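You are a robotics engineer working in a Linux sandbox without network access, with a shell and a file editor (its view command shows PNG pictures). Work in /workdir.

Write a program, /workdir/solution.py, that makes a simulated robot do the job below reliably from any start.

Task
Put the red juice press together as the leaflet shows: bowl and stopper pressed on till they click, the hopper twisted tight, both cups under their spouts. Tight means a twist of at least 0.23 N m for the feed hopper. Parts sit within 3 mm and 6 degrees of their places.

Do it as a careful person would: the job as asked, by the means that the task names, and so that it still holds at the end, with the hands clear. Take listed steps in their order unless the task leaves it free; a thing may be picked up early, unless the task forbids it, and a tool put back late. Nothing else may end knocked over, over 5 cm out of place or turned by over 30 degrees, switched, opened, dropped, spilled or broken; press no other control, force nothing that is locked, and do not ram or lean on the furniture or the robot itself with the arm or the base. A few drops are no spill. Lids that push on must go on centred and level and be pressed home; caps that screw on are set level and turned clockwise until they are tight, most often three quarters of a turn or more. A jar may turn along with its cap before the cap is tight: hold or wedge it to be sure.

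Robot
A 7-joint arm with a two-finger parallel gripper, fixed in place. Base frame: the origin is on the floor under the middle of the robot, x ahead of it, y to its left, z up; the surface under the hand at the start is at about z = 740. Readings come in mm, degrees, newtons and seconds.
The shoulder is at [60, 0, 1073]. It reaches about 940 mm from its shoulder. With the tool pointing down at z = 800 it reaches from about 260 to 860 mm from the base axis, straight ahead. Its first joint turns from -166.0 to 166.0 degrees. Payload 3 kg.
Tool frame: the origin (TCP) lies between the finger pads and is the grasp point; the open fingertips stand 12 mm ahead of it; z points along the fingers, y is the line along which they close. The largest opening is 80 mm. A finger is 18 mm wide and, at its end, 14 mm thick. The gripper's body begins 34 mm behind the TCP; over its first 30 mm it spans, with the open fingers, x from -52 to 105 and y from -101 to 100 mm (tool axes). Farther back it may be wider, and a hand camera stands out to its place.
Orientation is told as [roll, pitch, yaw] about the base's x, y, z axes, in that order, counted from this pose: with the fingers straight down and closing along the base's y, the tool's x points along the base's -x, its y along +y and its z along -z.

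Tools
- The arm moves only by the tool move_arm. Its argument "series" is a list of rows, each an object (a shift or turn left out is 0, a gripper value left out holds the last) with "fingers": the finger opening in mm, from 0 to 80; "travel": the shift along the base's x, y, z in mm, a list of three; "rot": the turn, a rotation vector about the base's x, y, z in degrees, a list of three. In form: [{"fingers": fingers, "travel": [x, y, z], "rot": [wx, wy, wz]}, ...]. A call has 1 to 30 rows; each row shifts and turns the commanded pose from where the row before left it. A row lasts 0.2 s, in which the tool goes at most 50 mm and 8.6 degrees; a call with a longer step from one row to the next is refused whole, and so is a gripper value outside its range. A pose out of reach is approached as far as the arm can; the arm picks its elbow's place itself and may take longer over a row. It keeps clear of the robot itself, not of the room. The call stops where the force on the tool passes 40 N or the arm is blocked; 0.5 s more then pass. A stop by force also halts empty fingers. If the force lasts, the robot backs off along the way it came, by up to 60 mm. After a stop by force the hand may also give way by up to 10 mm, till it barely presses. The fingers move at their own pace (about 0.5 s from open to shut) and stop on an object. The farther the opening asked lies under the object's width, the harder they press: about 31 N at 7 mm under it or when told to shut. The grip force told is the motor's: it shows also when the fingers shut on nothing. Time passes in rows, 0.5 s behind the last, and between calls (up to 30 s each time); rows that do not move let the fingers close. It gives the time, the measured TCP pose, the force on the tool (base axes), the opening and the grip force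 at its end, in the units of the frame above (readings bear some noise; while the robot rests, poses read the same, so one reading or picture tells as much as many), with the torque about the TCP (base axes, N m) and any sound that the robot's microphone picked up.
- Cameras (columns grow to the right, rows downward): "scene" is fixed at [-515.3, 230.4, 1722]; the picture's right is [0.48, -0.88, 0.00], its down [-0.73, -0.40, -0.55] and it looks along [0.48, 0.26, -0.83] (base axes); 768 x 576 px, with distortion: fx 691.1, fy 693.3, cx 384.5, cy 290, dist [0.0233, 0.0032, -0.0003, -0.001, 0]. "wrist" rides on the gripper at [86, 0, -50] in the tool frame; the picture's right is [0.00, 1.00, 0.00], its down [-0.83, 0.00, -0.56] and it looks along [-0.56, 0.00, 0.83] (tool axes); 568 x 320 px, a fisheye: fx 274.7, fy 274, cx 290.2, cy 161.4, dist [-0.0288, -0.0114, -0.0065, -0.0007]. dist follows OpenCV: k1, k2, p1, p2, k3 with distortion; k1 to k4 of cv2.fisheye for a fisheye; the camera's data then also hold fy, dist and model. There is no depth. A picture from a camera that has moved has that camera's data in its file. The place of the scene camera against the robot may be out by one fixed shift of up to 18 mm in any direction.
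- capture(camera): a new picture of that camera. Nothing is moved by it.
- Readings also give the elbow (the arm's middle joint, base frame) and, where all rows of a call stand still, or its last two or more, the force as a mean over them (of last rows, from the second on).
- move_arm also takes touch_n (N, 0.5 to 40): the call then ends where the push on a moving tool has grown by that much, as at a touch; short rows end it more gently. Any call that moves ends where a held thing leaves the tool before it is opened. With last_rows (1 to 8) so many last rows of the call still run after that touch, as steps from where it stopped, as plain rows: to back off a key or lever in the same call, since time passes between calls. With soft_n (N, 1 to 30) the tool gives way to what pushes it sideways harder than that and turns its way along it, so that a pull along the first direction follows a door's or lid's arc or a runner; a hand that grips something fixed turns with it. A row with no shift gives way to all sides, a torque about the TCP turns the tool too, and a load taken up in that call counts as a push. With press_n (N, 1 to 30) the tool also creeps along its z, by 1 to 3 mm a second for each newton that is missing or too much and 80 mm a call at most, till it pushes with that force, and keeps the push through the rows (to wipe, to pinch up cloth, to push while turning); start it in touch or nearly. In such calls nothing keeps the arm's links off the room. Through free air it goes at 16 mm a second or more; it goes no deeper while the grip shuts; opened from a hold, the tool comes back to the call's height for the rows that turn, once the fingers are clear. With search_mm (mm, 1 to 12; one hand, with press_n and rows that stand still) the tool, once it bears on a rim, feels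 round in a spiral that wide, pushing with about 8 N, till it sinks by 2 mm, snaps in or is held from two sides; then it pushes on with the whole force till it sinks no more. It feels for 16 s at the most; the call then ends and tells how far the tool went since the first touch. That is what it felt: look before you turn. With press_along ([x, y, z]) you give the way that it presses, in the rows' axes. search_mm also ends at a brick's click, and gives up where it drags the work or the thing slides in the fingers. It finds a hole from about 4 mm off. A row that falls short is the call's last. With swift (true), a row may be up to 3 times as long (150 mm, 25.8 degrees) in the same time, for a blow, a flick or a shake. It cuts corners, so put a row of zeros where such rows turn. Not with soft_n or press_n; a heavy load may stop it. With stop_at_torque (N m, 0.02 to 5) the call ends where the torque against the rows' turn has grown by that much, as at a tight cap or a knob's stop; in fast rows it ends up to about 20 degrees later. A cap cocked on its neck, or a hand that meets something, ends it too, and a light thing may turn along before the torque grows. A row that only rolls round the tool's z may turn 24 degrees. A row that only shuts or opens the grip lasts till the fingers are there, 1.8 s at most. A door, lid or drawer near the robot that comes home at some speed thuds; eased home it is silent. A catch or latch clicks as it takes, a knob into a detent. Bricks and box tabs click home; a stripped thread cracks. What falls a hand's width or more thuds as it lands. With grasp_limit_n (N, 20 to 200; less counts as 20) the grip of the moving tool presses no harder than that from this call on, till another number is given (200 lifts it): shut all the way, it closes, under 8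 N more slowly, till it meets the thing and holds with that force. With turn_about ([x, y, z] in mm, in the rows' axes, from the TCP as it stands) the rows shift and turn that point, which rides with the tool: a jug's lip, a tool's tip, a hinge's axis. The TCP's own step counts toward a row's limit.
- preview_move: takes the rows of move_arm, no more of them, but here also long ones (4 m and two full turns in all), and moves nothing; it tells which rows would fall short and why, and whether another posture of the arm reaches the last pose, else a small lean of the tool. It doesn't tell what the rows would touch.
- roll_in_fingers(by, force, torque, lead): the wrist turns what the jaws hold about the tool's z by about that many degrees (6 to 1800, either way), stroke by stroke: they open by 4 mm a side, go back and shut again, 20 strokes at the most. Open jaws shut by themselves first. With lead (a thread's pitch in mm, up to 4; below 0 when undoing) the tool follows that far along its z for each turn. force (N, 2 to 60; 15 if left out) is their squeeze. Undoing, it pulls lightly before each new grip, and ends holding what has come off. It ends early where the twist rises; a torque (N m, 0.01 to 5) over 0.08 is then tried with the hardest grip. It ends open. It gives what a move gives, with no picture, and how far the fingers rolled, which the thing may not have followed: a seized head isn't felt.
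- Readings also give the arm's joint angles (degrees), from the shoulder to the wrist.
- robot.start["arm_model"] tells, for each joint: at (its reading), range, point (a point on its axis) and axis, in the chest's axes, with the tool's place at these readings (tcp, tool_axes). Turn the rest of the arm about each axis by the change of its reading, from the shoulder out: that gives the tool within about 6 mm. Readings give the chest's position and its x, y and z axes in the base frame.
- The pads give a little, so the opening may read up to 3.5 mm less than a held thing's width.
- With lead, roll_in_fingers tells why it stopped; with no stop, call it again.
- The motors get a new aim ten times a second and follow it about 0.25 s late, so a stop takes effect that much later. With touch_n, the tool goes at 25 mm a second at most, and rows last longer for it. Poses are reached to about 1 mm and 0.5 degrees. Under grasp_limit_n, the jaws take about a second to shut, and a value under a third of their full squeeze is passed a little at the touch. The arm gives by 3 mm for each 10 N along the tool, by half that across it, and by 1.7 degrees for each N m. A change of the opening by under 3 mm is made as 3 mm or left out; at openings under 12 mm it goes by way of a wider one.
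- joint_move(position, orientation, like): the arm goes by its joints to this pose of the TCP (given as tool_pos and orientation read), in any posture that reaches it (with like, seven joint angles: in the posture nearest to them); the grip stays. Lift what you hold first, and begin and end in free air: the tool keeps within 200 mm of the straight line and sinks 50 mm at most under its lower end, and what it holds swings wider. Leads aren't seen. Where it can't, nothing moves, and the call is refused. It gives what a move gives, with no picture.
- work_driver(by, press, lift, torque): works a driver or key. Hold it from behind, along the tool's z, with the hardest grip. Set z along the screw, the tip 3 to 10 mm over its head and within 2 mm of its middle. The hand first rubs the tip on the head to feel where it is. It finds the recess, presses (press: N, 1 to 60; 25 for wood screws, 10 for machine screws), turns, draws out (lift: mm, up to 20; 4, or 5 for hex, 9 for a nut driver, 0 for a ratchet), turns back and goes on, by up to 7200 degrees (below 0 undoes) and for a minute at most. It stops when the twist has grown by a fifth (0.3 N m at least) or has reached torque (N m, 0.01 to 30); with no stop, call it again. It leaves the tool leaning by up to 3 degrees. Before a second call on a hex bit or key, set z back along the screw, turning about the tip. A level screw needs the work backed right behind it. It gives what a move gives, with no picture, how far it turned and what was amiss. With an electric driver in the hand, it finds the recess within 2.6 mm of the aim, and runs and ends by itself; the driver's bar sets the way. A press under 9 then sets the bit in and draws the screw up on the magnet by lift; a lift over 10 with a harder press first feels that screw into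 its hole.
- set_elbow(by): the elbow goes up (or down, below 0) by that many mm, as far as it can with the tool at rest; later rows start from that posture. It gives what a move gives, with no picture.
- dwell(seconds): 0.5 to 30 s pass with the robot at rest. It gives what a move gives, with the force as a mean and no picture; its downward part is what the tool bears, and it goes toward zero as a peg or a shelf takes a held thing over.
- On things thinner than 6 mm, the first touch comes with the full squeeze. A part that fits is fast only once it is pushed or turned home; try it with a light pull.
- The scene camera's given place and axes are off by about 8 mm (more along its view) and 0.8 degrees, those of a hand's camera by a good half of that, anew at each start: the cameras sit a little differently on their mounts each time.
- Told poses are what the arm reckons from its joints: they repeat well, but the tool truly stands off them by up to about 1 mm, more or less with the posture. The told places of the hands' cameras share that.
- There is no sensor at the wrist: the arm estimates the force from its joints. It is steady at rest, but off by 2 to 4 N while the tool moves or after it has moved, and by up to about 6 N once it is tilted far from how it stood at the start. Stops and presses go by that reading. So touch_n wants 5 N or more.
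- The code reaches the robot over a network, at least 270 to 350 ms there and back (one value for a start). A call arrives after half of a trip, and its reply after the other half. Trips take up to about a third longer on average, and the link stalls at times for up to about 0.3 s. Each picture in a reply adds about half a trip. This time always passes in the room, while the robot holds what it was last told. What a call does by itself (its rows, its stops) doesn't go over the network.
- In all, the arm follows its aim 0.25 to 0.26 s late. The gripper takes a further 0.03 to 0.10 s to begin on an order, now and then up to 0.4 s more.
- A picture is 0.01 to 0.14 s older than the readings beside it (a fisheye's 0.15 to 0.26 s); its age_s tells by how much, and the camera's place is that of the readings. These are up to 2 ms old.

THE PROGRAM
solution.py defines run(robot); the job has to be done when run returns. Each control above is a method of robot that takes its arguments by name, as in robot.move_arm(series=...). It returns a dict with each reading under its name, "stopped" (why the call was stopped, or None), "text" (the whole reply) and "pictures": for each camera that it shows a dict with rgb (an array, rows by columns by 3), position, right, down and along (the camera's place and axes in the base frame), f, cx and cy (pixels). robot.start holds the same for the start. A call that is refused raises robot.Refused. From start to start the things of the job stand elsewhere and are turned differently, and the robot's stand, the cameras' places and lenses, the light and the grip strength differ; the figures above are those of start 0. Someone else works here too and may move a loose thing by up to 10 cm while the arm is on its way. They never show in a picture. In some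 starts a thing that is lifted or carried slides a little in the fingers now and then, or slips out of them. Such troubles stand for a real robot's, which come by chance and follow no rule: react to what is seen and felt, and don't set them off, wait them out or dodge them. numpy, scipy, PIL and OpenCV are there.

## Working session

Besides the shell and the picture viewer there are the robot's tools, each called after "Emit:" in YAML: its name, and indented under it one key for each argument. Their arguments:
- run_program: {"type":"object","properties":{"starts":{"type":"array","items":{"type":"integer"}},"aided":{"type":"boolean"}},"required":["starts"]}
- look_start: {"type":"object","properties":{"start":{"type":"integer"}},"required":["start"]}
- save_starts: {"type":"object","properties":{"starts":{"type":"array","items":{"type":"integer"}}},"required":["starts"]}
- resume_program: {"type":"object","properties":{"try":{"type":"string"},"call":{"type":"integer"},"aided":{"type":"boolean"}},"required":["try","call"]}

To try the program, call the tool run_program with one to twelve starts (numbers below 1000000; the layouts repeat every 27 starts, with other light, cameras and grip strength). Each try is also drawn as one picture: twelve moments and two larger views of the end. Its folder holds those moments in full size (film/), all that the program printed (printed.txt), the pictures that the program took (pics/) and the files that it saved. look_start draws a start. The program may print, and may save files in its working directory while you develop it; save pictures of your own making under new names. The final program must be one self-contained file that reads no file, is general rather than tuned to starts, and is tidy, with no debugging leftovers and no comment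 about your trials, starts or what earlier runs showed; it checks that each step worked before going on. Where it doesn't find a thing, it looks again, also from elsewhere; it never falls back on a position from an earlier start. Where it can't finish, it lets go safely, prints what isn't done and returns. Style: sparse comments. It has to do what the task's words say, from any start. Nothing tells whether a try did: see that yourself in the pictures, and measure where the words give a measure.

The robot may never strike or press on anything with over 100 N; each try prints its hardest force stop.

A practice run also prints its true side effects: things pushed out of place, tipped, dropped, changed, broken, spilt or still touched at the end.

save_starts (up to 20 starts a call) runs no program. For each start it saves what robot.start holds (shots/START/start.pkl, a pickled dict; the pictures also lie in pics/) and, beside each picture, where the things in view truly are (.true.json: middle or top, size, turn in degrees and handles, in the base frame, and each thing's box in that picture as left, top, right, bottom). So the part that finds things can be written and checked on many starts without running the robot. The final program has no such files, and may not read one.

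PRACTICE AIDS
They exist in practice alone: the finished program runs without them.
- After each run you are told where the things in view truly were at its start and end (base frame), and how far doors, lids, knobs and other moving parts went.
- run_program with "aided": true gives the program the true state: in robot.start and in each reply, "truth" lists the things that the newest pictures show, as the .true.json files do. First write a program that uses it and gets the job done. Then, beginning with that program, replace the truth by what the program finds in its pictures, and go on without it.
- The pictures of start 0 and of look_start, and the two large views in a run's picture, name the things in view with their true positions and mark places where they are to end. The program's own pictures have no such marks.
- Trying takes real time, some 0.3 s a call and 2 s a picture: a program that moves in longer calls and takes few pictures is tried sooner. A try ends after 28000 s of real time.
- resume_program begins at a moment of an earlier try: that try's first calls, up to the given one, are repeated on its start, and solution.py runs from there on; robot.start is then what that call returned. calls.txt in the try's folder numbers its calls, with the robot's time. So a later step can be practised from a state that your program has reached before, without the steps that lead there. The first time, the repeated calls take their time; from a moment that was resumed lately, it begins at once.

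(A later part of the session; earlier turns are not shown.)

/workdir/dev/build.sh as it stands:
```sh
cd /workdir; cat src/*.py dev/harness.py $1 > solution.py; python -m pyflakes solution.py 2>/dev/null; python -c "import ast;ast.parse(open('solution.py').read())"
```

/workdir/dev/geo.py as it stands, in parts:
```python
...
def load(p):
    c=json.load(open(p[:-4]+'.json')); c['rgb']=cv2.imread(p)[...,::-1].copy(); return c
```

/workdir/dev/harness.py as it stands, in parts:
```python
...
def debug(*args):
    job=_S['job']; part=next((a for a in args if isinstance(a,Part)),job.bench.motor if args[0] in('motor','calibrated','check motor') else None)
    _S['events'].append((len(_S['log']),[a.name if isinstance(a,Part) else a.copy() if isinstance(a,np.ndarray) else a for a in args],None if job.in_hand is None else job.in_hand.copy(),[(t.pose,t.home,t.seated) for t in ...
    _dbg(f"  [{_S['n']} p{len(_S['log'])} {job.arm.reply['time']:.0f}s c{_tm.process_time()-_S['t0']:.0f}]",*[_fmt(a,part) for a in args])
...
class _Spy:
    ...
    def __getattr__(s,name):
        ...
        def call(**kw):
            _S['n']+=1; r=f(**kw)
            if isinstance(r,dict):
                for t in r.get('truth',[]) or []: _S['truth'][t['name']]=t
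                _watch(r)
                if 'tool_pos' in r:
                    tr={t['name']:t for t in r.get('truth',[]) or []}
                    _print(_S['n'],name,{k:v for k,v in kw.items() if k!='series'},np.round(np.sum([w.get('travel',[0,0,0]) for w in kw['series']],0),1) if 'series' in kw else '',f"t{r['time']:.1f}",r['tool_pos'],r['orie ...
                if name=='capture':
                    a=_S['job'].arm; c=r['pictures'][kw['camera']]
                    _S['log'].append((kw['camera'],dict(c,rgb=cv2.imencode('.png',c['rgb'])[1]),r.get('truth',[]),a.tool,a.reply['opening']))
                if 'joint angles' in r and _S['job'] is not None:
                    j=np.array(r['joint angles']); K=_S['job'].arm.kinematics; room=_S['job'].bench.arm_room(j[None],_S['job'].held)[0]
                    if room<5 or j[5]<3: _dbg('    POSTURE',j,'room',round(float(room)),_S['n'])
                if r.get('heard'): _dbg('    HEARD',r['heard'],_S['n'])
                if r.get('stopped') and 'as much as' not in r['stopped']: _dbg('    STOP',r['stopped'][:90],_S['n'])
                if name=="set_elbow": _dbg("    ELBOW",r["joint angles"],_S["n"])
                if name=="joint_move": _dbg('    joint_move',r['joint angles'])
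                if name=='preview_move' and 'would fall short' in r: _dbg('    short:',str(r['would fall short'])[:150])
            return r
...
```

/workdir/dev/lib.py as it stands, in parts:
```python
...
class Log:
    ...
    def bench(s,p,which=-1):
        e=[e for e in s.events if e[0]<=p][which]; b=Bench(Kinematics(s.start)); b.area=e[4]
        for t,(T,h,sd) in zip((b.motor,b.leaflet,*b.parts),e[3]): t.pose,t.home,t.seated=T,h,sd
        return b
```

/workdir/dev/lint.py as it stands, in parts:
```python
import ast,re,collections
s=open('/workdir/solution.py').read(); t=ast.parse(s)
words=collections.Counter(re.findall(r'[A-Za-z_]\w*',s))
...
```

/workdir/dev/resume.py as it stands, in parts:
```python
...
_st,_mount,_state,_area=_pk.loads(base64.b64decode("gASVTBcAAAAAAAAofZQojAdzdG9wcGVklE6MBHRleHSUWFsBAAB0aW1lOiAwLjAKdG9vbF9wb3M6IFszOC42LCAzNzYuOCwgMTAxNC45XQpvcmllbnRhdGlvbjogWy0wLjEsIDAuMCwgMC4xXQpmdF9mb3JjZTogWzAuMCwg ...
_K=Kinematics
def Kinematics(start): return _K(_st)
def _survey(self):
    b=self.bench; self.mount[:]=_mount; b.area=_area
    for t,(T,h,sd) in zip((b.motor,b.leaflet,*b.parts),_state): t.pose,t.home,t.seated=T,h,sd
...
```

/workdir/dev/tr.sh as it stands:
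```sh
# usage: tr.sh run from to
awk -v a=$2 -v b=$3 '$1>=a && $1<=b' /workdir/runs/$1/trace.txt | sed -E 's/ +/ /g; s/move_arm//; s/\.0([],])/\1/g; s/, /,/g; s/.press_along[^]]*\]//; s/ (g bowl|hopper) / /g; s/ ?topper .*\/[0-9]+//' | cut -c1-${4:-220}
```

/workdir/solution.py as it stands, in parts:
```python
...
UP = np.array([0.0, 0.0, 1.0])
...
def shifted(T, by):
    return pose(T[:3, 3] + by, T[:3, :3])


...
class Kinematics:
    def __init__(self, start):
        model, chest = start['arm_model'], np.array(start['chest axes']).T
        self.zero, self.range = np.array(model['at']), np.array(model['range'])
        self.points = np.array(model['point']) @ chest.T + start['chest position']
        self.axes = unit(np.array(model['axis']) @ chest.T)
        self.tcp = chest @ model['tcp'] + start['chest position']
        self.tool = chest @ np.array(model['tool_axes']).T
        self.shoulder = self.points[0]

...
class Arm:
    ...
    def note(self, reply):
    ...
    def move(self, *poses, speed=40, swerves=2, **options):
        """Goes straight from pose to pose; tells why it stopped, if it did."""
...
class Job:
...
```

```bash
cd /workdir; grep -n dwell runs/083_start335/calls.txt runs/083_start343/calls.txt; awk 'NR>=58 && NR<=260' runs/083_start335/calls.txt | grep -v preview | awk '{printf "%s:%s:%s ", $1,$2,substr($4,1,1)}'; echo; ls runs/083_start335/pics | grep wrist.png | sort -n | awk -F_ '$1>60 && $1<330 {printf "%s ", $1}'
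cat > dev/again.py <<'EOF'
# usage: again.py START  -> dev build that can be resumed on that start with a fresh survey
import pickle, subprocess, sys, numpy as np
st=pickle.load(open(f'/workdir/shots/{sys.argv[1]}/start.pkl','rb'))
def plain(a): return {k:plain(v) for k,v in a.items()} if isinstance(a,dict) else np.asarray(a).tolist()
keep={k:plain(st[k]) for k in ('arm_model','chest axes','chest position')}
src=subprocess.check_output('cd /workdir; cat src/*.py dev/harness.py',shell=True,text=True)
src+='\n_st='+repr(keep)+'\n_K=Kinematics\ndef Kinematics(start): return _K(_st)\n'
if len(sys.argv)>2: src+=open(sys.argv[2]).read()
open('/workdir/solution.py','w').write(src)
EOF
cat > dev/cuponly.py <<'EOF'
_ns=Job.next_step
def _ns2(self):
    return (None,None) if self.bench.parts[0].seated else _ns(self)
Job.next_step=_ns2
EOF
```

```text
runs/083_start335/calls.txt:70:70 117.6 s dwell
runs/083_start335/calls.txt:333:333 576.3 s dwell
runs/083_start343/calls.txt:112:112 184.4 s dwell
58:99.5:m 59:99.8:c 60:101.2:m 61:103.6:m 62:105.3:m 63:106.3:m 64:106.6:c 65:108.3:m 67:110.3:m 68:113.4:m 69:114.8:m 70:117.6:d 72:123.0:m 73:123.3:c 75:127.2:m 76:127.5:c 78:131.3:m 79:131.6:c 81:135.4:m 82:135.7:c 84:142.4:m 85:142.7:c 87:146.5:m 88:146.8:c 90:153.1:m 91:153.4:c 92:158.0:m 94:162.4:m 95:166.8:m 96:167.1:c 97:168.5:m 98:170.9:m 99:172.6:m 100:173.6:m 101:173.9:c 102:175.6:m 104:177.6:m 105:181.5:m 106:185.9:m 107:186.2:c 108:187.5:m 109:190.7:m 110:191.9:m 111:193.5:m 113:196.2:m 114:197.8:m 115:198.1:c 117:201.9:m 118:202.2:c 120:205.1:m 121:205.4:c 123:212.4:m 124:214.2:s 125:214.5:c 127:220.8:m 128:221.2:c 130:224.9:m 131:226.4:s 132:226.7:c 133:231.9:m 134:232.9:m 136:235.1:m 137:238.1:m 138:238.4:c 139:239.8:m 140:242.2:m 141:243.9:m 142:244.9:m 143:245.2:c 144:246.9:m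 146:249.0:m 147:250.4:m 148:254.8:m 149:255.1:c 150:256.4:m 151:259.3:m 152:260.5:m 153:262.1:m 155:264.7:m 156:266.3:m 157:266.6:c 159:270.4:m 160:270.7:c 162:273.6:m 163:273.9:c 165:280.7:m 166:281.0:c 168:287.4:m 169:287.8:c 171:291.7:m 172:292.0:c 173:296.5:m 175:298.6:m 176:303.0:m 177:303.3:c 178:304.7:m 179:307.3:m 180:308.2:m 181:309.8:m 183:312.8:m 184:314.6:m 185:314.9:c 187:318.8:m 188:319.1:c 190:325.5:m 191:325.8:c 192:330.6:m 194:333.4:m 195:337.8:m 196:338.1:c 197:339.4:m 198:342.0:m 199:343.0:m 200:344.4:m 202:347.3:m 203:349.7:m 204:350.0:c 206:356.4:m 207:356.7:c 209:360.5:m 210:360.8:c 211:365.2:m 213:367.4:m 214:371.9:m 215:372.1:c 216:373.5:m 217:376.1:m 218:377.1:m 219:378.7:m 221:381.6:m 222:383.4:m 223:383.7:c 225:387.5:m 226:387.8:c 228:394.2:m 229:394.5:c 230:399.4:m 232:402.3:m 233:406.7:m 234:407.0:c 235:408.4:m 236:410.9:m 237:411.9:m 238:413.4:m 240:416.3:m 241:418.7:m 242:419.0:c 244:425.3:m 245:425.6:c 247:429.5:m 248:429.8:c 249:434.5:m 251:436.7:m 252:441.1:m 253:441.4:c 254:442.7:m 255:445.3:m 256:446.3:m 257:447.7:m 259:450.6:m 260:452.4:m 
062 065 073 079 090 094 098 101 105 108 112 118 124 131 140 143 146 151 155 159 166 171 178 187 190 194 197 200 204 209 218 221 225 230 239 242 245 251 259 263 266 271 280 283 286 292 300 303 307 312 320 324 327 
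```

```bash
cd /workdir && cat >> dev/cuponly.py <<'EOF'
_sv=Job.survey
def _sv2(self):
    self.arm.note(self.robot.move_arm(series=[{'fingers':80}]*3)); self.arm.aim=self.arm.tool
    self.arm.move(shifted(self.arm.aim,UP*max(1050-self.arm.aim[2,3],0)))
    _sv(self)
Job.survey=_sv2
EOF
python3 dev/again.py 335 dev/cuponly.py; sed -i "s/for k in ('juicing bowl','feed hopper','spout stopper') if k in tr/for k in ('juice cup','juicing bowl','feed hopper','spout stopper') if k in tr/" dev/harness.py solution.py
python3 -c "
import cv2, numpy as np
d='runs/083_start335/pics/'
N=(112,118,124,166,171,178,204,230)
ims=[cv2.imread(d+f'{n:03d}_wrist.png') for n in N]
for im,n in zip(ims,N): cv2.putText(im,str(n),(5,20),0,0.7,(0,255,255),2)
cv2.imwrite('/tmp/a.png',np.vstack([np.hstack(ims[i:i+2]) for i in (0,2,4,6)]))
"
```

```text
(no output)
```

Emit:
resume_program:
  try: "083_start335"
  call: 70
  aided: true

```text
start 335: the program ran to its end; ended at 340 s after 125 calls; force stops 0; side effects: none; picture: runs/085_start335/film.png
truly, at the start (base frame, mm): juicer motor middle [248.0, 583.0, 804.0], turned 40.0 degrees; juice cup middle [-74.0, 665.0, 784.0], turned -1.0 degrees; pulp cup middle [286.0, 262.0, 782.0], turned -101.0 degrees; wiper cage middle [-75.0, 824.0, 782.0], turned -55.0 degrees; strainer basket middle [523.0, 216.0, 785.0], turned -49.0 degrees; auger middle [359.0, 350.0, 784.0], turned 98.0 degrees; pusher middle [451.0, 500.0, 788.0], turned -101.0 degrees; juicing bowl middle [69.0, 850.0, 789.0], turned -55.0 degrees; feed hopper middle [595.0, 353.0, 785.0], turned 162.0 degrees; spout stopper middle [-16.0, 731.0, 759.0], turned 94.0 degrees; white draining board middle [460.0, 344.0, 744.0], turned -46.0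 degrees
truly, at the end (base frame, mm): juicer motor middle [248.0, 583.0, 804.0], turned 40.0 degrees; juice cup middle [233.0, 497.0, 788.0], turned -178.0 degrees; pulp cup middle [286.0, 262.0, 782.0], turned -101.0 degrees; wiper cage middle [-75.0, 824.0, 782.0], turned -55.0 degrees; strainer basket middle [523.0, 216.0, 785.0], turned -49.0 degrees; auger middle [359.0, 350.0, 784.0], turned 98.0 degrees; pusher middle [451.0, 500.0, 788.0], turned -101.0 degrees; juicing bowl middle [69.0, 850.0, 789.0], turned -55.0 degrees; feed hopper middle [595.0, 353.0, 785.0], turned 162.0 degrees; spout stopper middle [-16.0, 731.0, 759.0], turned 94.0 degrees
Not done: pulp cup, bowl, wiper cage, strainer, auger, hopper, pusher, stopper
```

View /tmp/a.png

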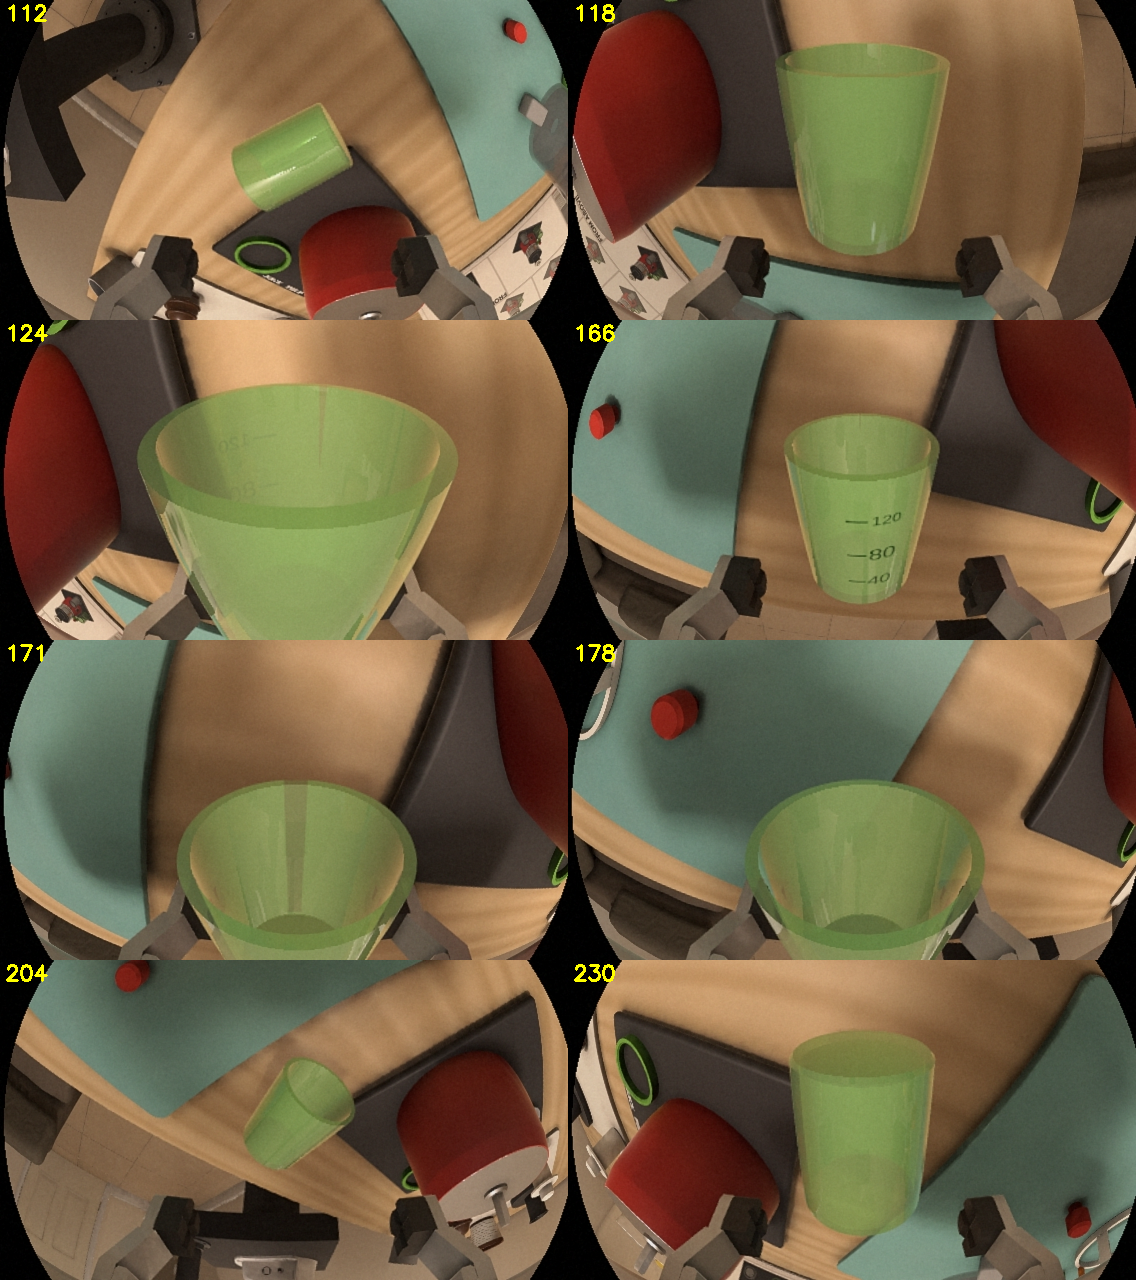

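```bash
cd /workdir && d=$(ls -d runs/*_start335 | tail -1); echo $d; grep -v -E "short:|neighbour|survey|motor|aim " $d/debug.txt | sed -E 's/ +/ /g; s/\[ /[/g; s/ p[0-9]+ [0-9]+s c[0-9]+//' | cut -c1-150 | head -60
```

```text
runs/085_start335
 [30] leaflet <[334.2 952. 735.3] [0. 0. -39.8]> 0.22
 [45] calibrated <[230.7 603.1 739.1] [0. -0. 40.4] err[0.2 -0.5 -0.9] tilt 0/0 yaw 0.4> [-1.48 3.47 5.27 0.02 -0.18 -0.17]
 [54] locate juice cup <[77.4 572.1 763.1] [76.3 41.7 -2. ] err[1. 0.2 -2. ] tilt 87/88> 0.24
 [54] plan 36 0.00 100.00 <[94. 540.2 765. ] [116.5 -4.8 -19.2]> <[90.7 673.1 775.4] [-0. -0. 12.]>
 [59] before grasp juice cup <[77.4 571.9 764.1] [76.3 41.7 -2. ] err[0.9 -0. -1. ] tilt 87/88> 0.43 0.24 [-0.06 -0.22 0.99]
 [59] grasp juice cup <[77.8 572.2 763.8] [76.5 41.6 -2.2] err[1.2 0.2 -1.3] tilt 87/88>
 [63] gripped 53.90 [-2.3 -1.1 -2.2]
 [64] as seen juice cup <[77.3 572. 764.4] [76.4 41.5 -2.2] err[0.7 0. -0.8] tilt 87/88> 0.44 [-0.13 -0.03 0.76]
 [70] inspect juice cup <[126.8 672.5 804. ] [98.8 -41. -102.4] err[-0.2 -0.4 0.2] tilt 88/88> 0.50 0.53 [-0.07 0.04 0.64]
 [72] lowered -0.65 [-2.7 0.6 0.9] True
 [84] locate juice cup <[127. 645.8 763.9] [13.4 -86.1 -1.7] err[-0.6 -0.1 -1.4] tilt 87/88> 0.21
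 [93] locate juice cup <[127.1 645.5 763.9] [13.3 -85.9 -1.8] err[-0.6 -0.3 -1.2] tilt 87/88> 0.21
 [93] plan 57 0.00 35.00 <[70.7 638. 766.9] [-172.3 6.9 -51.5]> <[232.1 496.6 808.1] [130.4 26.6 22.7]>
 [99] before grasp juice cup <[127.8 645.7 763.7] [13.3 -85.9 -1.8] err[0.2 -0.1 -1.4] tilt 87/88> 0.45 0.29 [0.75 0.15 -0.17]
 [99] grasp juice cup <[127.4 645.8 764.2] [13.4 -86.2 -1.7] err[-0.3 -0.1 -1.1] tilt 87/88>
 [103] gripped 55.90 [-2.5 0. -2.6]
 [104] as seen juice cup <[127.5 645.7 764.1] [13.4 -85.9 -1.9] err[-0.1 -0.1 -0.9] tilt 87/87> 0.26 [0.19 -0.31 0.04]
 [110] inspect juice cup <[233.3 495.1 783.2] [-0. -1.5 -59.3] err[-0.4 -0.4 0.2] tilt 1/1> 0.29 0.40 [1.37 -0.59 0.36]
 [112] lowered 1.47 [-1.1 1.3 -0.3] True
 [112] inserted juice cup <[232.4 497.6 752.5] [0.2 -0.1 -59.7] err[-0.7 0.5 0.5] tilt 0/1> 1.47
 [124] on press juice cup <[232.6 496.7 750.7] [-0.1 0.3 40.4] err[-0.3 -0.1 -1.3] tilt 0/0> 0.50 0.20
 [124] on press juice cup <[232.6 496.7 750.7] [-0.1 0.3 40.4] err[-0.2 -0.1 -1.3] tilt 0/0> 0.50 0.14
 [124] verify juice cup <[232.6 496.7 750.7] [-0.1 0.3 40.4] err[-0.3 -0.1 -1.3] tilt 0/0> 0.20 True
Not done: pulp cup, bowl, wiper cage, strainer, auger, hopper, pusher, stopper
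```

Emit:
resume_program:
  try: "083_start335"
  call: 153
  aided: true

```text
start 335: the program ran to its end; ended at 672 s after 231 calls; force stops 0; side effects: none; picture: runs/086_start335/film.png
truly, at the start (base frame, mm): juicer motor middle [248.0, 583.0, 804.0], turned 40.0 degrees; juice cup middle [-74.0, 665.0, 784.0], turned -1.0 degrees; pulp cup middle [286.0, 262.0, 782.0], turned -101.0 degrees; wiper cage middle [-75.0, 824.0, 782.0], turned -55.0 degrees; strainer basket middle [523.0, 216.0, 785.0], turned -49.0 degrees; auger middle [359.0, 350.0, 784.0], turned 98.0 degrees; pusher middle [451.0, 500.0, 788.0], turned -101.0 degrees; juicing bowl middle [69.0, 850.0, 789.0], turned -55.0 degrees; feed hopper middle [595.0, 353.0, 785.0], turned 162.0 degrees; spout stopper middle [-16.0, 731.0, 759.0], turned 94.0 degrees; white draining board middle [460.0, 344.0, 744.0], turned -46.0 degrees
truly, at the end (base frame, mm): juicer motor middle [248.0, 583.0, 804.0], turned 40.0 degrees; juice cup middle [232.0, 497.0, 788.0], turned 93.0 degrees; pulp cup middle [286.0, 262.0, 782.0], turned -101.0 degrees; wiper cage middle [-75.0, 824.0, 782.0], turned -55.0 degrees; strainer basket middle [523.0, 216.0, 785.0], turned -49.0 degrees; auger middle [359.0, 350.0, 784.0], turned 98.0 degrees; pusher middle [451.0, 500.0, 788.0], turned -101.0 degrees; juicing bowl middle [95.0, 810.0, 789.0], turned -54.0 degrees; feed hopper middle [595.0, 353.0, 785.0], turned 162.0 degrees; spout stopper middle [-16.0, 731.0, 759.0], turned 94.0 degrees
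juice cup: the grasp did not take
juice cup: the grasp did not take
juice cup: the grasp did not take
juice cup: the grasp did not take
Not done: pulp cup, bowl, wiper cage, strainer, auger, hopper, pusher, stopper
```

Emit:
resume_program:
  try: "083_start335"
  call: 111
  aided: true

```text
start 335: the program ran to its end; ended at 399 s after 117 calls; force stops 0; side effects: none; picture: runs/087_start335/film.png
truly, at the start (base frame, mm): juicer motor middle [248.0, 583.0, 804.0], turned 40.0 degrees; juice cup middle [-74.0, 665.0, 784.0], turned -1.0 degrees; pulp cup middle [286.0, 262.0, 782.0], turned -101.0 degrees; wiper cage middle [-75.0, 824.0, 782.0], turned -55.0 degrees; strainer basket middle [523.0, 216.0, 785.0], turned -49.0 degrees; auger middle [359.0, 350.0, 784.0], turned 98.0 degrees; pusher middle [451.0, 500.0, 788.0], turned -101.0 degrees; juicing bowl middle [69.0, 850.0, 789.0], turned -55.0 degrees; feed hopper middle [595.0, 353.0, 785.0], turned 162.0 degrees; spout stopper middle [-16.0, 731.0, 759.0], turned 94.0 degrees; white draining board middle [460.0, 344.0, 744.0], turned -46.0 degrees
truly, at the end (base frame, mm): juicer motor middle [248.0, 583.0, 804.0], turned 40.0 degrees; juice cup middle [233.0, 497.0, 788.0], turned 29.0 degrees; pulp cup middle [286.0, 262.0, 782.0], turned -101.0 degrees; wiper cage middle [-75.0, 824.0, 782.0], turned -55.0 degrees; strainer basket middle [523.0, 216.0, 785.0], turned -49.0 degrees; auger middle [359.0, 350.0, 784.0], turned 98.0 degrees; pusher middle [451.0, 500.0, 788.0], turned -101.0 degrees; juicing bowl middle [69.0, 850.0, 789.0], turned -55.0 degrees; feed hopper middle [595.0, 353.0, 785.0], turned 162.0 degrees; spout stopper middle [-16.0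, 731.0, 759.0], turned 94.0 degrees
Not done: pulp cup, bowl, wiper cage, strainer, auger, hopper, pusher, stopper
```

```bash
cd /workdir && cat > dev/d.sh <<'EOF'
grep -v -E "short:|neighbour|survey|motor|aim |leaflet|calibrated|on press|ELBOW|as seen|] grasp" $1/debug.txt | sed -E 's/ +/ /g; s/\[ /[/g; s/ p[0-9]+ [0-9]+s c[0-9]+//' | cut -c1-150 | head -${2:-50}
EOF
for d in $(ls -d runs/*_start335 | tail -2); do echo $d; sh dev/d.sh $d 40; done
```

```text
runs/086_start335
 [55] locate juice cup <[56.3 579.8 765.1] [-74.2 45.3 -2. ] err[-0.3 0.1 0.1] tilt 87/88> 0.21
 [55] plan 49 0.00 90.00 <[82.7 621. 767.8] [-123.1 -5.5 -14.3]> <[77.8 673. 775.9] [-0. 0. 2.]>
 [60] before grasp juice cup <[56.7 579.2 765.1] [-74.2 45.3 -2. ] err[0.1 -0.5 0. ] tilt 87/88> 0.47 0.21 [0.42 -0.59 -0.01]
 [62] gripped 75.80 [-1.8 -0.3 -1.2]
juice cup: the grasp did not take
 [74] locate juice cup <[56.5 579.7 765.1] [-74.3 45. -1.7] err[-0.3 0.1 0.1] tilt 87/88> 0.22
 [74] plan 49 0.00 90.00 <[82.7 621.1 767.8] [57.3 -5.4 -14.3]> <[79.6 666.5 776.1] [-150. -1. 1.7]>
 [79] before grasp juice cup <[56.8 579.7 764.7] [-74.3 45. -1.7] err[-0. 0.1 -0.4] tilt 87/88> 0.35 0.19 [0.25 -0.01 -0.45]
 [81] gripped 75.80 [-0.4 -1.4 -1.1]
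juice cup: the grasp did not take
 [93] locate juice cup <[56.6 579.6 765.1] [-74.4 45.3 -1.9] err[-0. -0.1 -0. ] tilt 87/88> 0.22
 [93] plan 49 0.00 90.00 <[83. 620.9 767.6] [-122.9 -5.6 -14.2]> <[77.8 673. 775.9] [-0. 0. 2.]>
 [98] before grasp juice cup <[56.6 579.4 765.2] [-74.4 45.3 -1.9] err[-0. -0.3 0. ] tilt 87/88> 0.49 0.22 [-0.02 -0.23 0.05]
 [100] gripped 75.80 [-0.1 -1.6 -0.8]
juice cup: the grasp did not take
 [112] locate juice cup <[56.4 579.6 765. ] [-74.4 45.2 -1.9] err[-0.3 -0.1 -0.1] tilt 87/88> 0.22
 [112] plan 49 0.00 90.00 <[82.7 620.8 767.6] [57.1 -5.6 -14.2]> <[79.6 666.5 776.1] [-150. -1. 1.7]>
 [117] before grasp juice cup <[56.9 579.7 764.7] [-74.4 45.2 -1.9] err[0.2 0.1 -0.4] tilt 87/88> 0.34 0.18 [0.53 0.19 -0.29]
 [119] gripped 75.80 [-0.9 -0.9 -0.7]
juice cup: the grasp did not take
 [131] locate juice cup <[56.6 579.7 764.9] [-74.3 45.1 -1.9] err[-0.1 0. -0.2] tilt 87/88> 0.22
 [131] plan 10 0.00 90.00 <[62. 588.1 765.4] [-122. 10.6 11. ]> <[116.8 673. 774.5] [-0. 0. 2.]>
 [136] before grasp juice cup <[57.1 579.1 764.9] [-74.3 45.1 -1.9] err[0.4 -0.5 -0.1] tilt 87/88> 0.45 0.28 [0.45 -0.55 0.01]
 [140] gripped 51.90 [-1.1 0.3 -0.5]
 [147] inspect juice cup <[126.9 673.7 803.4] [-78.5 -60.5 81.5] err[-0. -0.4 -0.4] tilt 88/88> 0.41 0.45 [-0.03 0.13 0.51]
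 [149] lowered -1.07 [-2.8 -0.4 -1.3] True
 [161] locate juice cup <[130.7 642.5 764.7] [18.2 -85.3 3. ] err[-0.2 -0.2 -0.5] tilt 87/88> 0.22
 [170] locate juice cup <[130.7 642.3 764.6] [18.2 -85.4 3. ] err[-0.3 -0.3 -0.7] tilt 87/88> 0.24
 [170] plan 64 0.00 45.00 <[68.6 627. 767.6] [-166.1 10.2 -41.1]> <[265.8 393. 812. ] [-120. -39. 22.5]>
 [175] before grasp juice cup <[130.4 641.8 764. ] [18.2 -85.4 3. ] err[-0.5 -0.9 -1.3] tilt 87/88> 0.51 0.33 [-0.25 -0.54 -0.56]
 [179] gripped 56.20 [-1.9 -0.2 -3.8]
 [186] inspect juice cup <[266.3 394.1 776.8] [-0.2 -0.2 50.1] err[0.1 -0.9 -1.2] tilt 0/0> 0.30 0.30 [0.19 0.32 -0.12]
 [188] lowered -7.98 [-0.1 0.8 0.8] True
 [200] locate juice cup <[266.1 394.2 739.8] [-0. 0. 0.] err[0.1 0.2 -0.2] tilt 0/0> 0.27
 [200] plan 57 0.00 5.00 <[266.1 394.2 796.8] [-153.9 -2.2 4.5]> <[232.2 496.5 809. ] [115.4 4.5 2.1]>
 [205] before grasp juice cup <[266.5 394.2 740. ] [-0. 0. 0.] err[0.5 0.2 0. ] tilt 0/0> 0.60 0.19 [0.47 -0.05 0.25]
 [209] gripped 56.50 [-1.3 -1. -1.1]
 [216] inspect juice cup <[232.2 496.1 783.4] [0.1 -0. -91. ] err[0.1 0. -0.6] tilt 0/0> 0.48 0.50 [-0.03 0.1 0.21]
 [218] lowered -0.00 [-1.3 -0.4 -0.7] True
 [218] inserted juice cup <[231.8 496.8 751.9] [-0.2 0.2 -90.6] err[-0. -0.2 -0.1] tilt 0/0> -0.00
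runs/087_start335
 [55] locate juice cup <[56.6 569.3 764.6] [-68.7 53. 3.4] err[-0.5 0.5 -0.4] tilt 87/88> 0.23
 [55] plan 36 0.00 90.00 <[77.5 598.5 766.6] [-125.6 2.6 -1.9]> <[90.8 673.1 775.4] [-0. -0. 2.]>
 [60] before grasp juice cup <[57. 568.6 764.9] [-68.7 53. 3.4] err[-0.1 -0.1 -0.1] tilt 87/88> 0.51 0.23 [0.33 -0.68 0.33]
 [64] gripped 53.90 [-0.8 0.2 -0.1]
 [72] inspect juice cup <[126.5 672.4 803.2] [-95.3 -44.5 99. ] err[0.5 -0.6 -0.5] tilt 88/88> 0.54 0.57 [-0.06 0.24 0.45]
 [74] lowered -0.21 [-0.7 -0.2 -0.6] True
 [86] locate juice cup <[131.1 665. 763.6] [1.6 -78.5 1.3] err[-0.2 -0.2 -0.2] tilt 79/79> 0.26
 [86] plan 57 0.00 35.00 <[75.2 663.1 774.9] [-178.1 1.5 -43.5]> <[232.2 496.6 808.9] [130.4 26.6 22.7]>
 [91] before grasp juice cup <[130.8 665.4 763.1] [1.6 -78.5 1.3] err[-0.4 0.2 -0.8] tilt 79/79> 0.42 0.27 [-0.22 0.37 -0.56]
 [95] gripped 55.60 [-3.1 0.4 -3.7]
 [102] inspect juice cup <[231.9 495.9 783.6] [-0.3 -0.1 -50. ] err[-0.1 0.1 -0.4] tilt 0/1> 0.35 0.40 [0.93 -0.8 0.19]
 [104] lowered 0.66 [0.1 1.3 -0.1] True
 [104] inserted juice cup <[232. 497.3 752.5] [0.1 -0.1 -50. ] err[-0.1 0.3 0.5] tilt 0/1> 0.66
 [116] verify juice cup <[233. 496.7 751.3] [-0.2 0.1 40.4] err[0. -0.2 -0.7] tilt 0/0> 0.21 True
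Not done: pulp cup, bowl, wiper cage, strainer, auger, hopper, pusher, stopper
```

```bash
cd /workdir && for r in "59 63" "78 82" "135 139"; do awk -v a=${r% *} -v b=${r#* } '$1>=a && $1<=b' runs/086_start335/trace.txt | sed -E 's/ +/ /g; s/move_arm//; s/\.0([],])/\1/g; s/, /,/g; s/g bowl.*//' | cut -c1-200; done; ls runs/086_start335/ ; ls runs/086_start335/pics | grep wrist.png | tr '\n' ' ' | sed 's/_wrist.png//g'
```

```text
59  {'touch_n': 8} [ 0.3 0.3 -90.2] t366.8 [71.9,625.1,811.1] [15.1,3.1,-122.5] F [-2.2,0.3,-1.6] [-0.07,-0.41,0.21] o 75.8 J [83,38,10,104,-28,48,-126] ce cup [76,610,767] 147.0/88 
61  {} [ 2. -0.7 -6.6] t368.6 [73.8,624.7,804.4] [15.2,3.1,-122.5] F [-2.2,-0.1,-2.3] [-0.02,-0.4,0.17] o 75.8 J [83,39,10,103,-28,48,-126] ce cup [76,610,767] 147.0/88 
62  {'touch_n': 6} [ 9.4 -3.6 -36.6] t371.1 [81.8,621.9,773.2] [15,3.2,-122.4] F [-1.8,-0.3,-1.2] [0.03,-0.39,0.1] o 75.8 J [82,42,9,103,-30,45,-125] ce cup [76,610,767] 147.0/88 
63  {} [0 0 0] t372.1 [81.3,620.6,773.3] [15.1,3.1,-122.4] F [-2.3,0.1,-2.2] [0.01,-0.43,0.11] o 75.8 J [82,42,9,103,-30,45,-125] ce cup [76,610,767] 147.0/88 
78  {'touch_n': 8} [ -0.5 0.1 -90.2] t397.6 [70.6,625.5,811.3] [-15,-3,58] F [-2,-0.4,-1.4] [0.02,-0.47,0.14] o 75.8 J [106,38,-15,104,-7,45,41] ce cup [76,610,767] 147.0/88 
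80  {} [ 2.5 -0.8 -7. ] t399.4 [73,624.8,804.8] [-15,-3.4,57.9] F [-2,-0.8,-1.4] [0.05,-0.43,0.12] o 75.8 J [106,39,-15,105,-7,43,41] ce cup [76,610,767] 147.0/88 
81  {'touch_n': 6} [ 9.4 -3.5 -36.6] t402.0 [81.8,621.8,773.2] [-14.9,-3.4,58] F [-0.4,-1.4,-1.1] [0.14,-0.33,0.11] o 75.8 J [104,42,-14,105,-7,40,41] ce cup [76,610,767] 147.0/88 
82  {} [0 0 0] t403.0 [81.7,621.8,773.3] [-14.9,-3.4,57.9] F [-0.4,-1.4,-1.2] [0.15,-0.34,0.11] o 75.8 J [104,42,-14,105,-7,40,41] ce cup [76,610,767] 147.0/88 
135  {'touch_n': 8} [ -0.3 -0.1 -89.7] t490.7 [70,580.2,808.7] [-15.1,3.3,-122.5] F [-0.2,0.5,-1] [-0.01,-0.11,0.18] o 72.8 J [61,31,25,127,-1,15,-155] ce cup [76,610,767] 147.0/88 
137  {} [-1. 1.2 -6.7] t492.5 [69.1,580.6,802.6] [-15,2.8,-122.5] F [-1.2,-0.4,-1.6] [0.14,-0.18,0.08] o 72.8 J [62,32,24,126,-2,15,-154] ce cup [76,610,767] 147.0/88 
138  {'touch_n': 6} [ -7.3 6.9 -36.7] t494.9 [62,588,765.6] [-14.9,2.8,-122.5] F [-1,0.3,-0.5] [0.02,-0.23,0.07] o 72.8 J [66,38,21,123,-1,12,-155] ce cup [76,610,767] 147.0/88 
139  {} [0 0 0] t496.6 [62,588,765.4] [-15,2.8,-122.5] F [-1,0.3,-0.4] [0.04,-0.24,0.08] o 51.9 J [66,38,21,123,-1,12,-155] ce cup [76,610,767] 147.0/88 
calls.txt
debug.txt
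film
film.png
log2.pkl
pics
printed.txt
solution.py
trace.txt
191 194 197 201 204 207 210 213 216 220 223 226 230 233 237 240 244 250 258 262 265 270 279 282 285 291 299 302 305 311 319 322 326 331 336 343 351 354 358 361 364 367 373 378 384 393 396 399 404 410 416 424 427 431 
```

```bash
cd /workdir; ls; ls src dev; wc -l src/*.py; ls runs | tail -20
```

```text
dev
pics
runs
shots
solution.py
src
start0
dev:
__pycache__
a.png
again.py
auger.pkl
b.png
ba.py
build.sh
cal0.npy
collect1.py
colours.py
cuponly.py
d.sh
d_auger.png
d_bowl.png
d_cage.png
d_hopper.png
d_juice.png
d_motor.png
d_pulp.png
d_pusher.png
d_stopper.png
d_strainer.png
dims.py
exp.py
final.sh
final_v1.py
final_v2.py
final_v3.py
final_v4.py
fit_bowl.png
fit_hopper.png
fit_juice.png
fit_pulp.png
fit_strainer.png
fit_wiper.png
geo.py
harness.py
heights.py
insp.pkl
lib.py
lint.py
logsheet.py
meas.py
mkresume.py
mounts.pkl
mounts_true.pkl
mv.py
refit.py
resume.py
s.sh
shapes0.py
sheet.py
sheet0.png
sheet1.png
sheet2.png
slips.py
slips2.py
sub.py
sum.sh
survey.py
survey2.py
t1.py
t10.py
t11.py
t12.py
t13.py
t14.py
t15.py
t16.py
t17.py
t18.py
t19.py
t2.py
t20.py
t21.py
t22.py
t23.py
t24.py
t25.py
t26.py
t27.py
t28.py
t29.py
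t3.py
t30.py
t31.py
t32.py
t33.py
t34.py
t35.py
t36.py
t37.py
t38.py
t39.py
t4.py
t40.py
t5.py
t6.py
t7.py
t8.py
t9.py
tr.sh
vis.py

src:
1_geometry.py
2_shapes.py
3_models.py
4_vision.py
5_arm.py
6_parts.py
7_bench.py
8_job.py
  108 src/1_geometry.py
  134 src/2_shapes.py
   38 src/3_models.py
  217 src/4_vision.py
  229 src/5_arm.py
   74 src/6_parts.py
  296 src/7_bench.py
  619 src/8_job.py
 1715 total
082_start328
082_start329
082_start330
082_start331
082_start332
082_start333
082_start334
082_start353
083_start335
083_start336
083_start337
083_start338
083_start339
083_start340
083_start341
083_start342
083_start343
085_start335
086_start335
087_start335
```

```bash
cd /workdir; cat src/1_*.py src/2_*.py
```

```text
"""Assembles the slow juice press in the leaflet's order. Units: mm, degrees, newtons."""
from collections import Counter
from contextlib import contextmanager
from copy import copy
from functools import cached_property, lru_cache
from itertools import islice, product

import cv2
import numpy as np
from scipy.spatial import ConvexHull
from scipy.spatial.transform import Rotation

TABLE, BOARD = 740.0, 748.0
UP = np.array([0.0, 0.0, 1.0])
FINGERS_DOWN = np.diag([-1.0, 1.0, -1.0])

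# The hand in tool axes, as boxes from corner to corner; a finger is measured from its pad.
CAMERA = np.array([[0, -0.8268, -0.5625, 86.2], [1, 0, 0, 0], [0, -0.5625, 0.8268, -49.3], [0, 0, 0, 1]])
FINGER = np.array([((-9, 0, -8), (9, 14, 12)), ((-10, 9, -20), (10, 20, -7)), ((-10.5, 10, -34), (10.5, 25, -20))], float)
PALM = np.array([((-21, -102, -45), (21, 102, -34)), ((-30, -104, -105), (30, 104, -45)), ((-52, -17, -105), (-30, 17, -45)),
                 ((72, -15, -105), (108, 15, -48)), ((30, -8, -110), (72, 8, -72)), ((-55, -88, -180), (55, 55, -105))], float)
# The forearm as balls, so far back from the wrist and so far out along its hinge.
FOREARM, FOREARM_RADIUS = np.array([(0, 0), (0, 45), (0, 85), (70, 80), (140, 55), (210, 15), (290, 0)], float), 55


class Trouble(Exception):
    """A step did not work and has to be begun anew."""


# ---------------------------------------------------------------- geometry

def unit(v):
    return v / (np.linalg.norm(v, axis=-1, keepdims=True) + 1e-12)


def wrap(angle, middle=0.0):
    return (angle - middle + 180) % 360 - 180 + middle


def turn(vector):
    return Rotation.from_rotvec(np.array(vector, float), degrees=True).as_matrix()


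def turn_of(matrix):
    return Rotation.from_matrix(matrix).as_rotvec(degrees=True)


def rz(angle):
    cosine, sine = np.cos(np.radians(angle)), np.sin(np.radians(angle))
    return np.array([[cosine, -sine, 0], [sine, cosine, 0], [0, 0, 1]])


def polar(radius, angle, z=0.0):
    return np.array([radius * np.cos(np.radians(angle)), radius * np.sin(np.radians(angle)), z])


def heading(v):
    return np.degrees(np.arctan2(v[..., 1], v[..., 0]))


def between(a, b):
    return np.degrees(np.arccos(np.clip((unit(a) * unit(b)).sum(-1), -1, 1)))


def swing(a, b):
    """The shortest turn that takes direction a to direction b."""
    return unit(np.cross(a, b)) * np.asarray(between(a, b))[..., None]


def pose(place=(0, 0, 0), axes=np.eye(3)):
    T = np.eye(4)
    T[:3, :3], T[:3, 3] = axes, place
    return T


def shifted(T, by):
    return pose(T[:3, 3] + by, T[:3, :3])


def carry(T, points):
    return points @ T[..., :3, :3].swapaxes(-1, -2) + (T[:3, 3] if T.ndim == 2 else T[:, None, :3, 3])


def backed(T, by):
    """The tool pose drawn back along its fingers."""
    return T @ pose((0, 0, -by))


def turned(T, angle, about):
    """The pose turned round the upright through a point."""
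    return pose(about, rz(angle)) @ pose(-about) @ T


def apart(a, b):
    return np.linalg.norm(a - b, axis=-1)


def tool_axes(yaw, lean=0.0):
    """Fingers down, tipped by lean towards the heading yaw; the camera trails behind."""
    return rz(yaw) @ turn([0, -lean, 0]) @ FINGERS_DOWN


def yaw_and_swing(axes):
    tip = swing(-UP, axes[..., 2])
    return heading(-np.einsum('...ji,...j->...i', turn(tip), axes[..., 0])), tip


inverse = np.linalg.inv


# ---------------------------------------------------------------- shapes

class Shape:
    """A body of lathes (outline in r and z, axis place) and boxes (middle, half size, turn), with a rib's crest."""

    def __init__(self, lathes=(), boxes=(), paint=(), rib=None, clear=False, step=2.5):
        self.lathes = [(np.array(outline, float), np.array([*at, 0.0])) for outline, at in lathes]
        self.boxes = [(np.array(middle, float), np.array(half, float), turn(by)) for middle, half, by in boxes]
        self.clear, self.step, self.fields, self.cones, self.known = clear, step, [], [], {}
        edges, skin = [], []
        for outline, at in self.lathes:
            inside = np.zeros((760, 400), np.uint8)
            cv2.fillPoly(inside, [np.int32((np.where(outline[:, :1] > 0, outline, outline - [5, 0]) + [0, 30]) * 32)], 1, shift=3)
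            self.fields.append((cv2.distanceTransform(1 - inside, cv2.DIST_L2, 5) - cv2.distanceTransform(inside, cv2.DIST_L2, 5)) / 4)
            for before, here, after in zip(np.roll(outline, 1, 0), outline, np.roll(outline, -1, 0)):
                if here[0] > 0 and between(here - before, after - here) > 28:
                    points = circle(*here, step)
                    edges.append(np.c_[at + points, unit(np.cross(UP, points))])
                if after[1] > here[1] + 1 and min(here[0], after[0]) > 0:
                    self.cones.append((*here, *after, at))
                skin += [at + circle(r, z, 7) for r, z in np.linspace(here, after, 2 + int(np.hypot(*(after - here)) / 9))[1:]]
        for middle, half, R in self.boxes:
            for axis in range(3):
                for signs in ((1, 1), (1, -1), (-1, 1), (-1, -1)):
                    along = np.arange(1.5 - half[axis], half[axis] - 1, step)
                    points = np.roll(np.c_[along, np.tile(signs * np.roll(half, -axis)[1:], (len(along), 1))], axis, 1)
                    edges.append(np.c_[middle + points @ R.T, np.tile(R[:, axis], (len(along), 1))])
            skin.append(middle + box_skin(-half, half, max(8, step)) @ R.T)
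        if rib is not None:
            edges.append(np.c_[rib, unit(np.gradient(rib, axis=0))])
            skin.append(rib[::3])
        self.is_round = not self.boxes and rib is None
        self.edges, self.skin = np.vstack(edges), np.vstack(skin)
        self.spots = np.vstack([np.c_[points, np.tile(colour, (len(points), 1))] for colour, points in paint])
        self.middle = np.array([0, 0, (self.skin[:, 2].min() + self.skin[:, 2].max()) / 2])
        self.size = np.linalg.norm(self.skin - self.middle, axis=1).max()
        foot = np.hypot(*self.skin[self.skin[:, 2] < self.skin[:, 2].min() + 0.1, :2].T).max()
        self.least_tilt = 0.65 * np.degrees(np.arcsin((BOARD - TABLE) / (2 * foot)))
        self.safe_tilt = 0.48 * np.degrees(np.arctan2(foot, self.middle[2]))

    def distance(self, points, opaque=False):
        """Signed distance to the surface."""
        nearest = np.full(points.shape[:-1], 1e3)
        for (_, at), field in list(zip(self.lathes, self.fields))[int(opaque and self.clear):]:
            r, z = np.hypot(points[..., 0] - at[0], points[..., 1] - at[1]) * 4, (points[..., 2] + 30) * 4
            column, row = np.minimum(r, 399), np.clip(z, 0, 759)
            value = field[(row + 0.5).astype(int), (column + 0.5).astype(int)] + np.hypot(r - column, z - row) / 5
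            nearest = np.minimum(nearest, value)
        for middle, half, R in self.boxes:
            out = np.abs((points - middle) @ R) - half
            nearest = np.minimum(nearest, np.linalg.norm(np.maximum(out, 0), axis=-1) + np.minimum(out.max(-1), 0))
        return nearest

    def hides(self, points, eye):
        steps = np.r_[0.8:12:1.2, 12:min(2 * self.size, 140):2.5]
        return (self.distance(points[:, None] + unit(eye - points)[:, None] * steps[:, None], True) < -0.45).any(1)

    def outline(self, eye, every=1):
        """Points and tangents of the edges and silhouettes that are seen from eye."""
        edges = [self.edges]
        for r0, z0, r1, z1, at in self.cones:
            e = eye - at
            cosine = (r0 + (r1 - r0) * (e[2] - z0) / (z1 - z0)) / (np.hypot(e[0], e[1]) + 1e-9)
            if abs(cosine) < 1:
                count = int(np.hypot(r1 - r0, z1 - z0) / self.step) + 1
                for angle in heading(e) + np.degrees(np.arccos(cosine)) * np.array([-1, 1]):
                    low, high = polar(r0, angle, z0), polar(r1, angle, z1)
                    points = at + low + (np.arange(count)[:, None] + 0.5) / count * (high - low)
                    edges.append(np.c_[points, np.tile(unit(high - low), (count, 1))])
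        edges = np.vstack(edges)[::every]
        edges = edges[~self.hides(edges[:, :3], eye)]
        return edges[:, :3], edges[:, 3:]

    def template(self, eye, thinning):
        """A thinned outline and the coloured spots in sight, kept for like viewpoints."""
        side = heading(eye) if self.is_round else 0.0
        key = (round(between(eye - self.middle, UP) / 6), round(np.log(np.linalg.norm(eye - self.middle)) * 4),
               0 if self.is_round else round(heading(eye) / 10))
            seen_from = eye @ rz(side)
            spots = self.spots[~self.hides(self.spots[:, :3], seen_from)]
            self.known[key] = *self.outline(seen_from, max(2, len(self.edges) // 200)), spots[:, :3], spots[:, 3:]
        points, tangents, spots, colours = (a[::thinning] for a in self.known[key])
        R = rz(side).T
        return points @ R, tangents @ R, spots @ R, colours

    def resting(self, tilt, towards, yaw=0.0):
        """The pose with its middle over the origin and its lowest point at zero height."""
        R = turn(polar(tilt, towards + 90)) @ rz(yaw)
        return pose(-(R @ self.middle) * [1, 1, 0] - UP * (self.skin @ R[2]).min(), R)


def circle(radius, z, step):
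    angles = np.linspace(0, 2 * np.pi, int(max(12, 2 * np.pi * radius / step)), endpoint=False)
    return np.c_[radius * np.cos(angles), radius * np.sin(angles), z + 0 * angles]


def box_skin(low, high, step):
    ticks = [np.linspace(a, b, 2 + int((b - a) / step)) for a, b in zip(low, high)]
    points = np.stack(np.meshgrid(*ticks), -1).reshape(-1, 3)
    return points[((points == low) | (points == high)).any(1)]


def lathe(*outline, at=(0, 0)):
    return outline, at


def ring(inner, outer, low, high, at=(0, 0)):
    return lathe((outer, low), (outer, high), (inner, high), (inner, low), at=at)


def bands(*rings, at=(0, 0)):
    return np.vstack([circle(r, z, max(r / 2, 1)) for r, z in rings]) + [*at, 0]


def helix(radii, low, high, turns):
    share = np.linspace(0, 1, 170)
    return polar(np.interp(share, np.linspace(0, 1, len(radii)), radii), 360 * turns * share, low + (high - low) * share).T


def spoke(radius, angle, z, half):
    return polar(radius, angle, z), half, (0, 0, angle)


def finger_skin(box, opening, side, step):
    return (box_skin(*box, step) + [0, opening / 2, 0]) * [1, side, 1]


@lru_cache
def hand_skin(opening, step=5):
    fingers = [finger_skin(box, opening, side, step) for box in FINGER for side in (-1, 1)]
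    return np.float32(np.vstack(fingers + [box_skin(*box, 3 * step) for box in PALM]))
```

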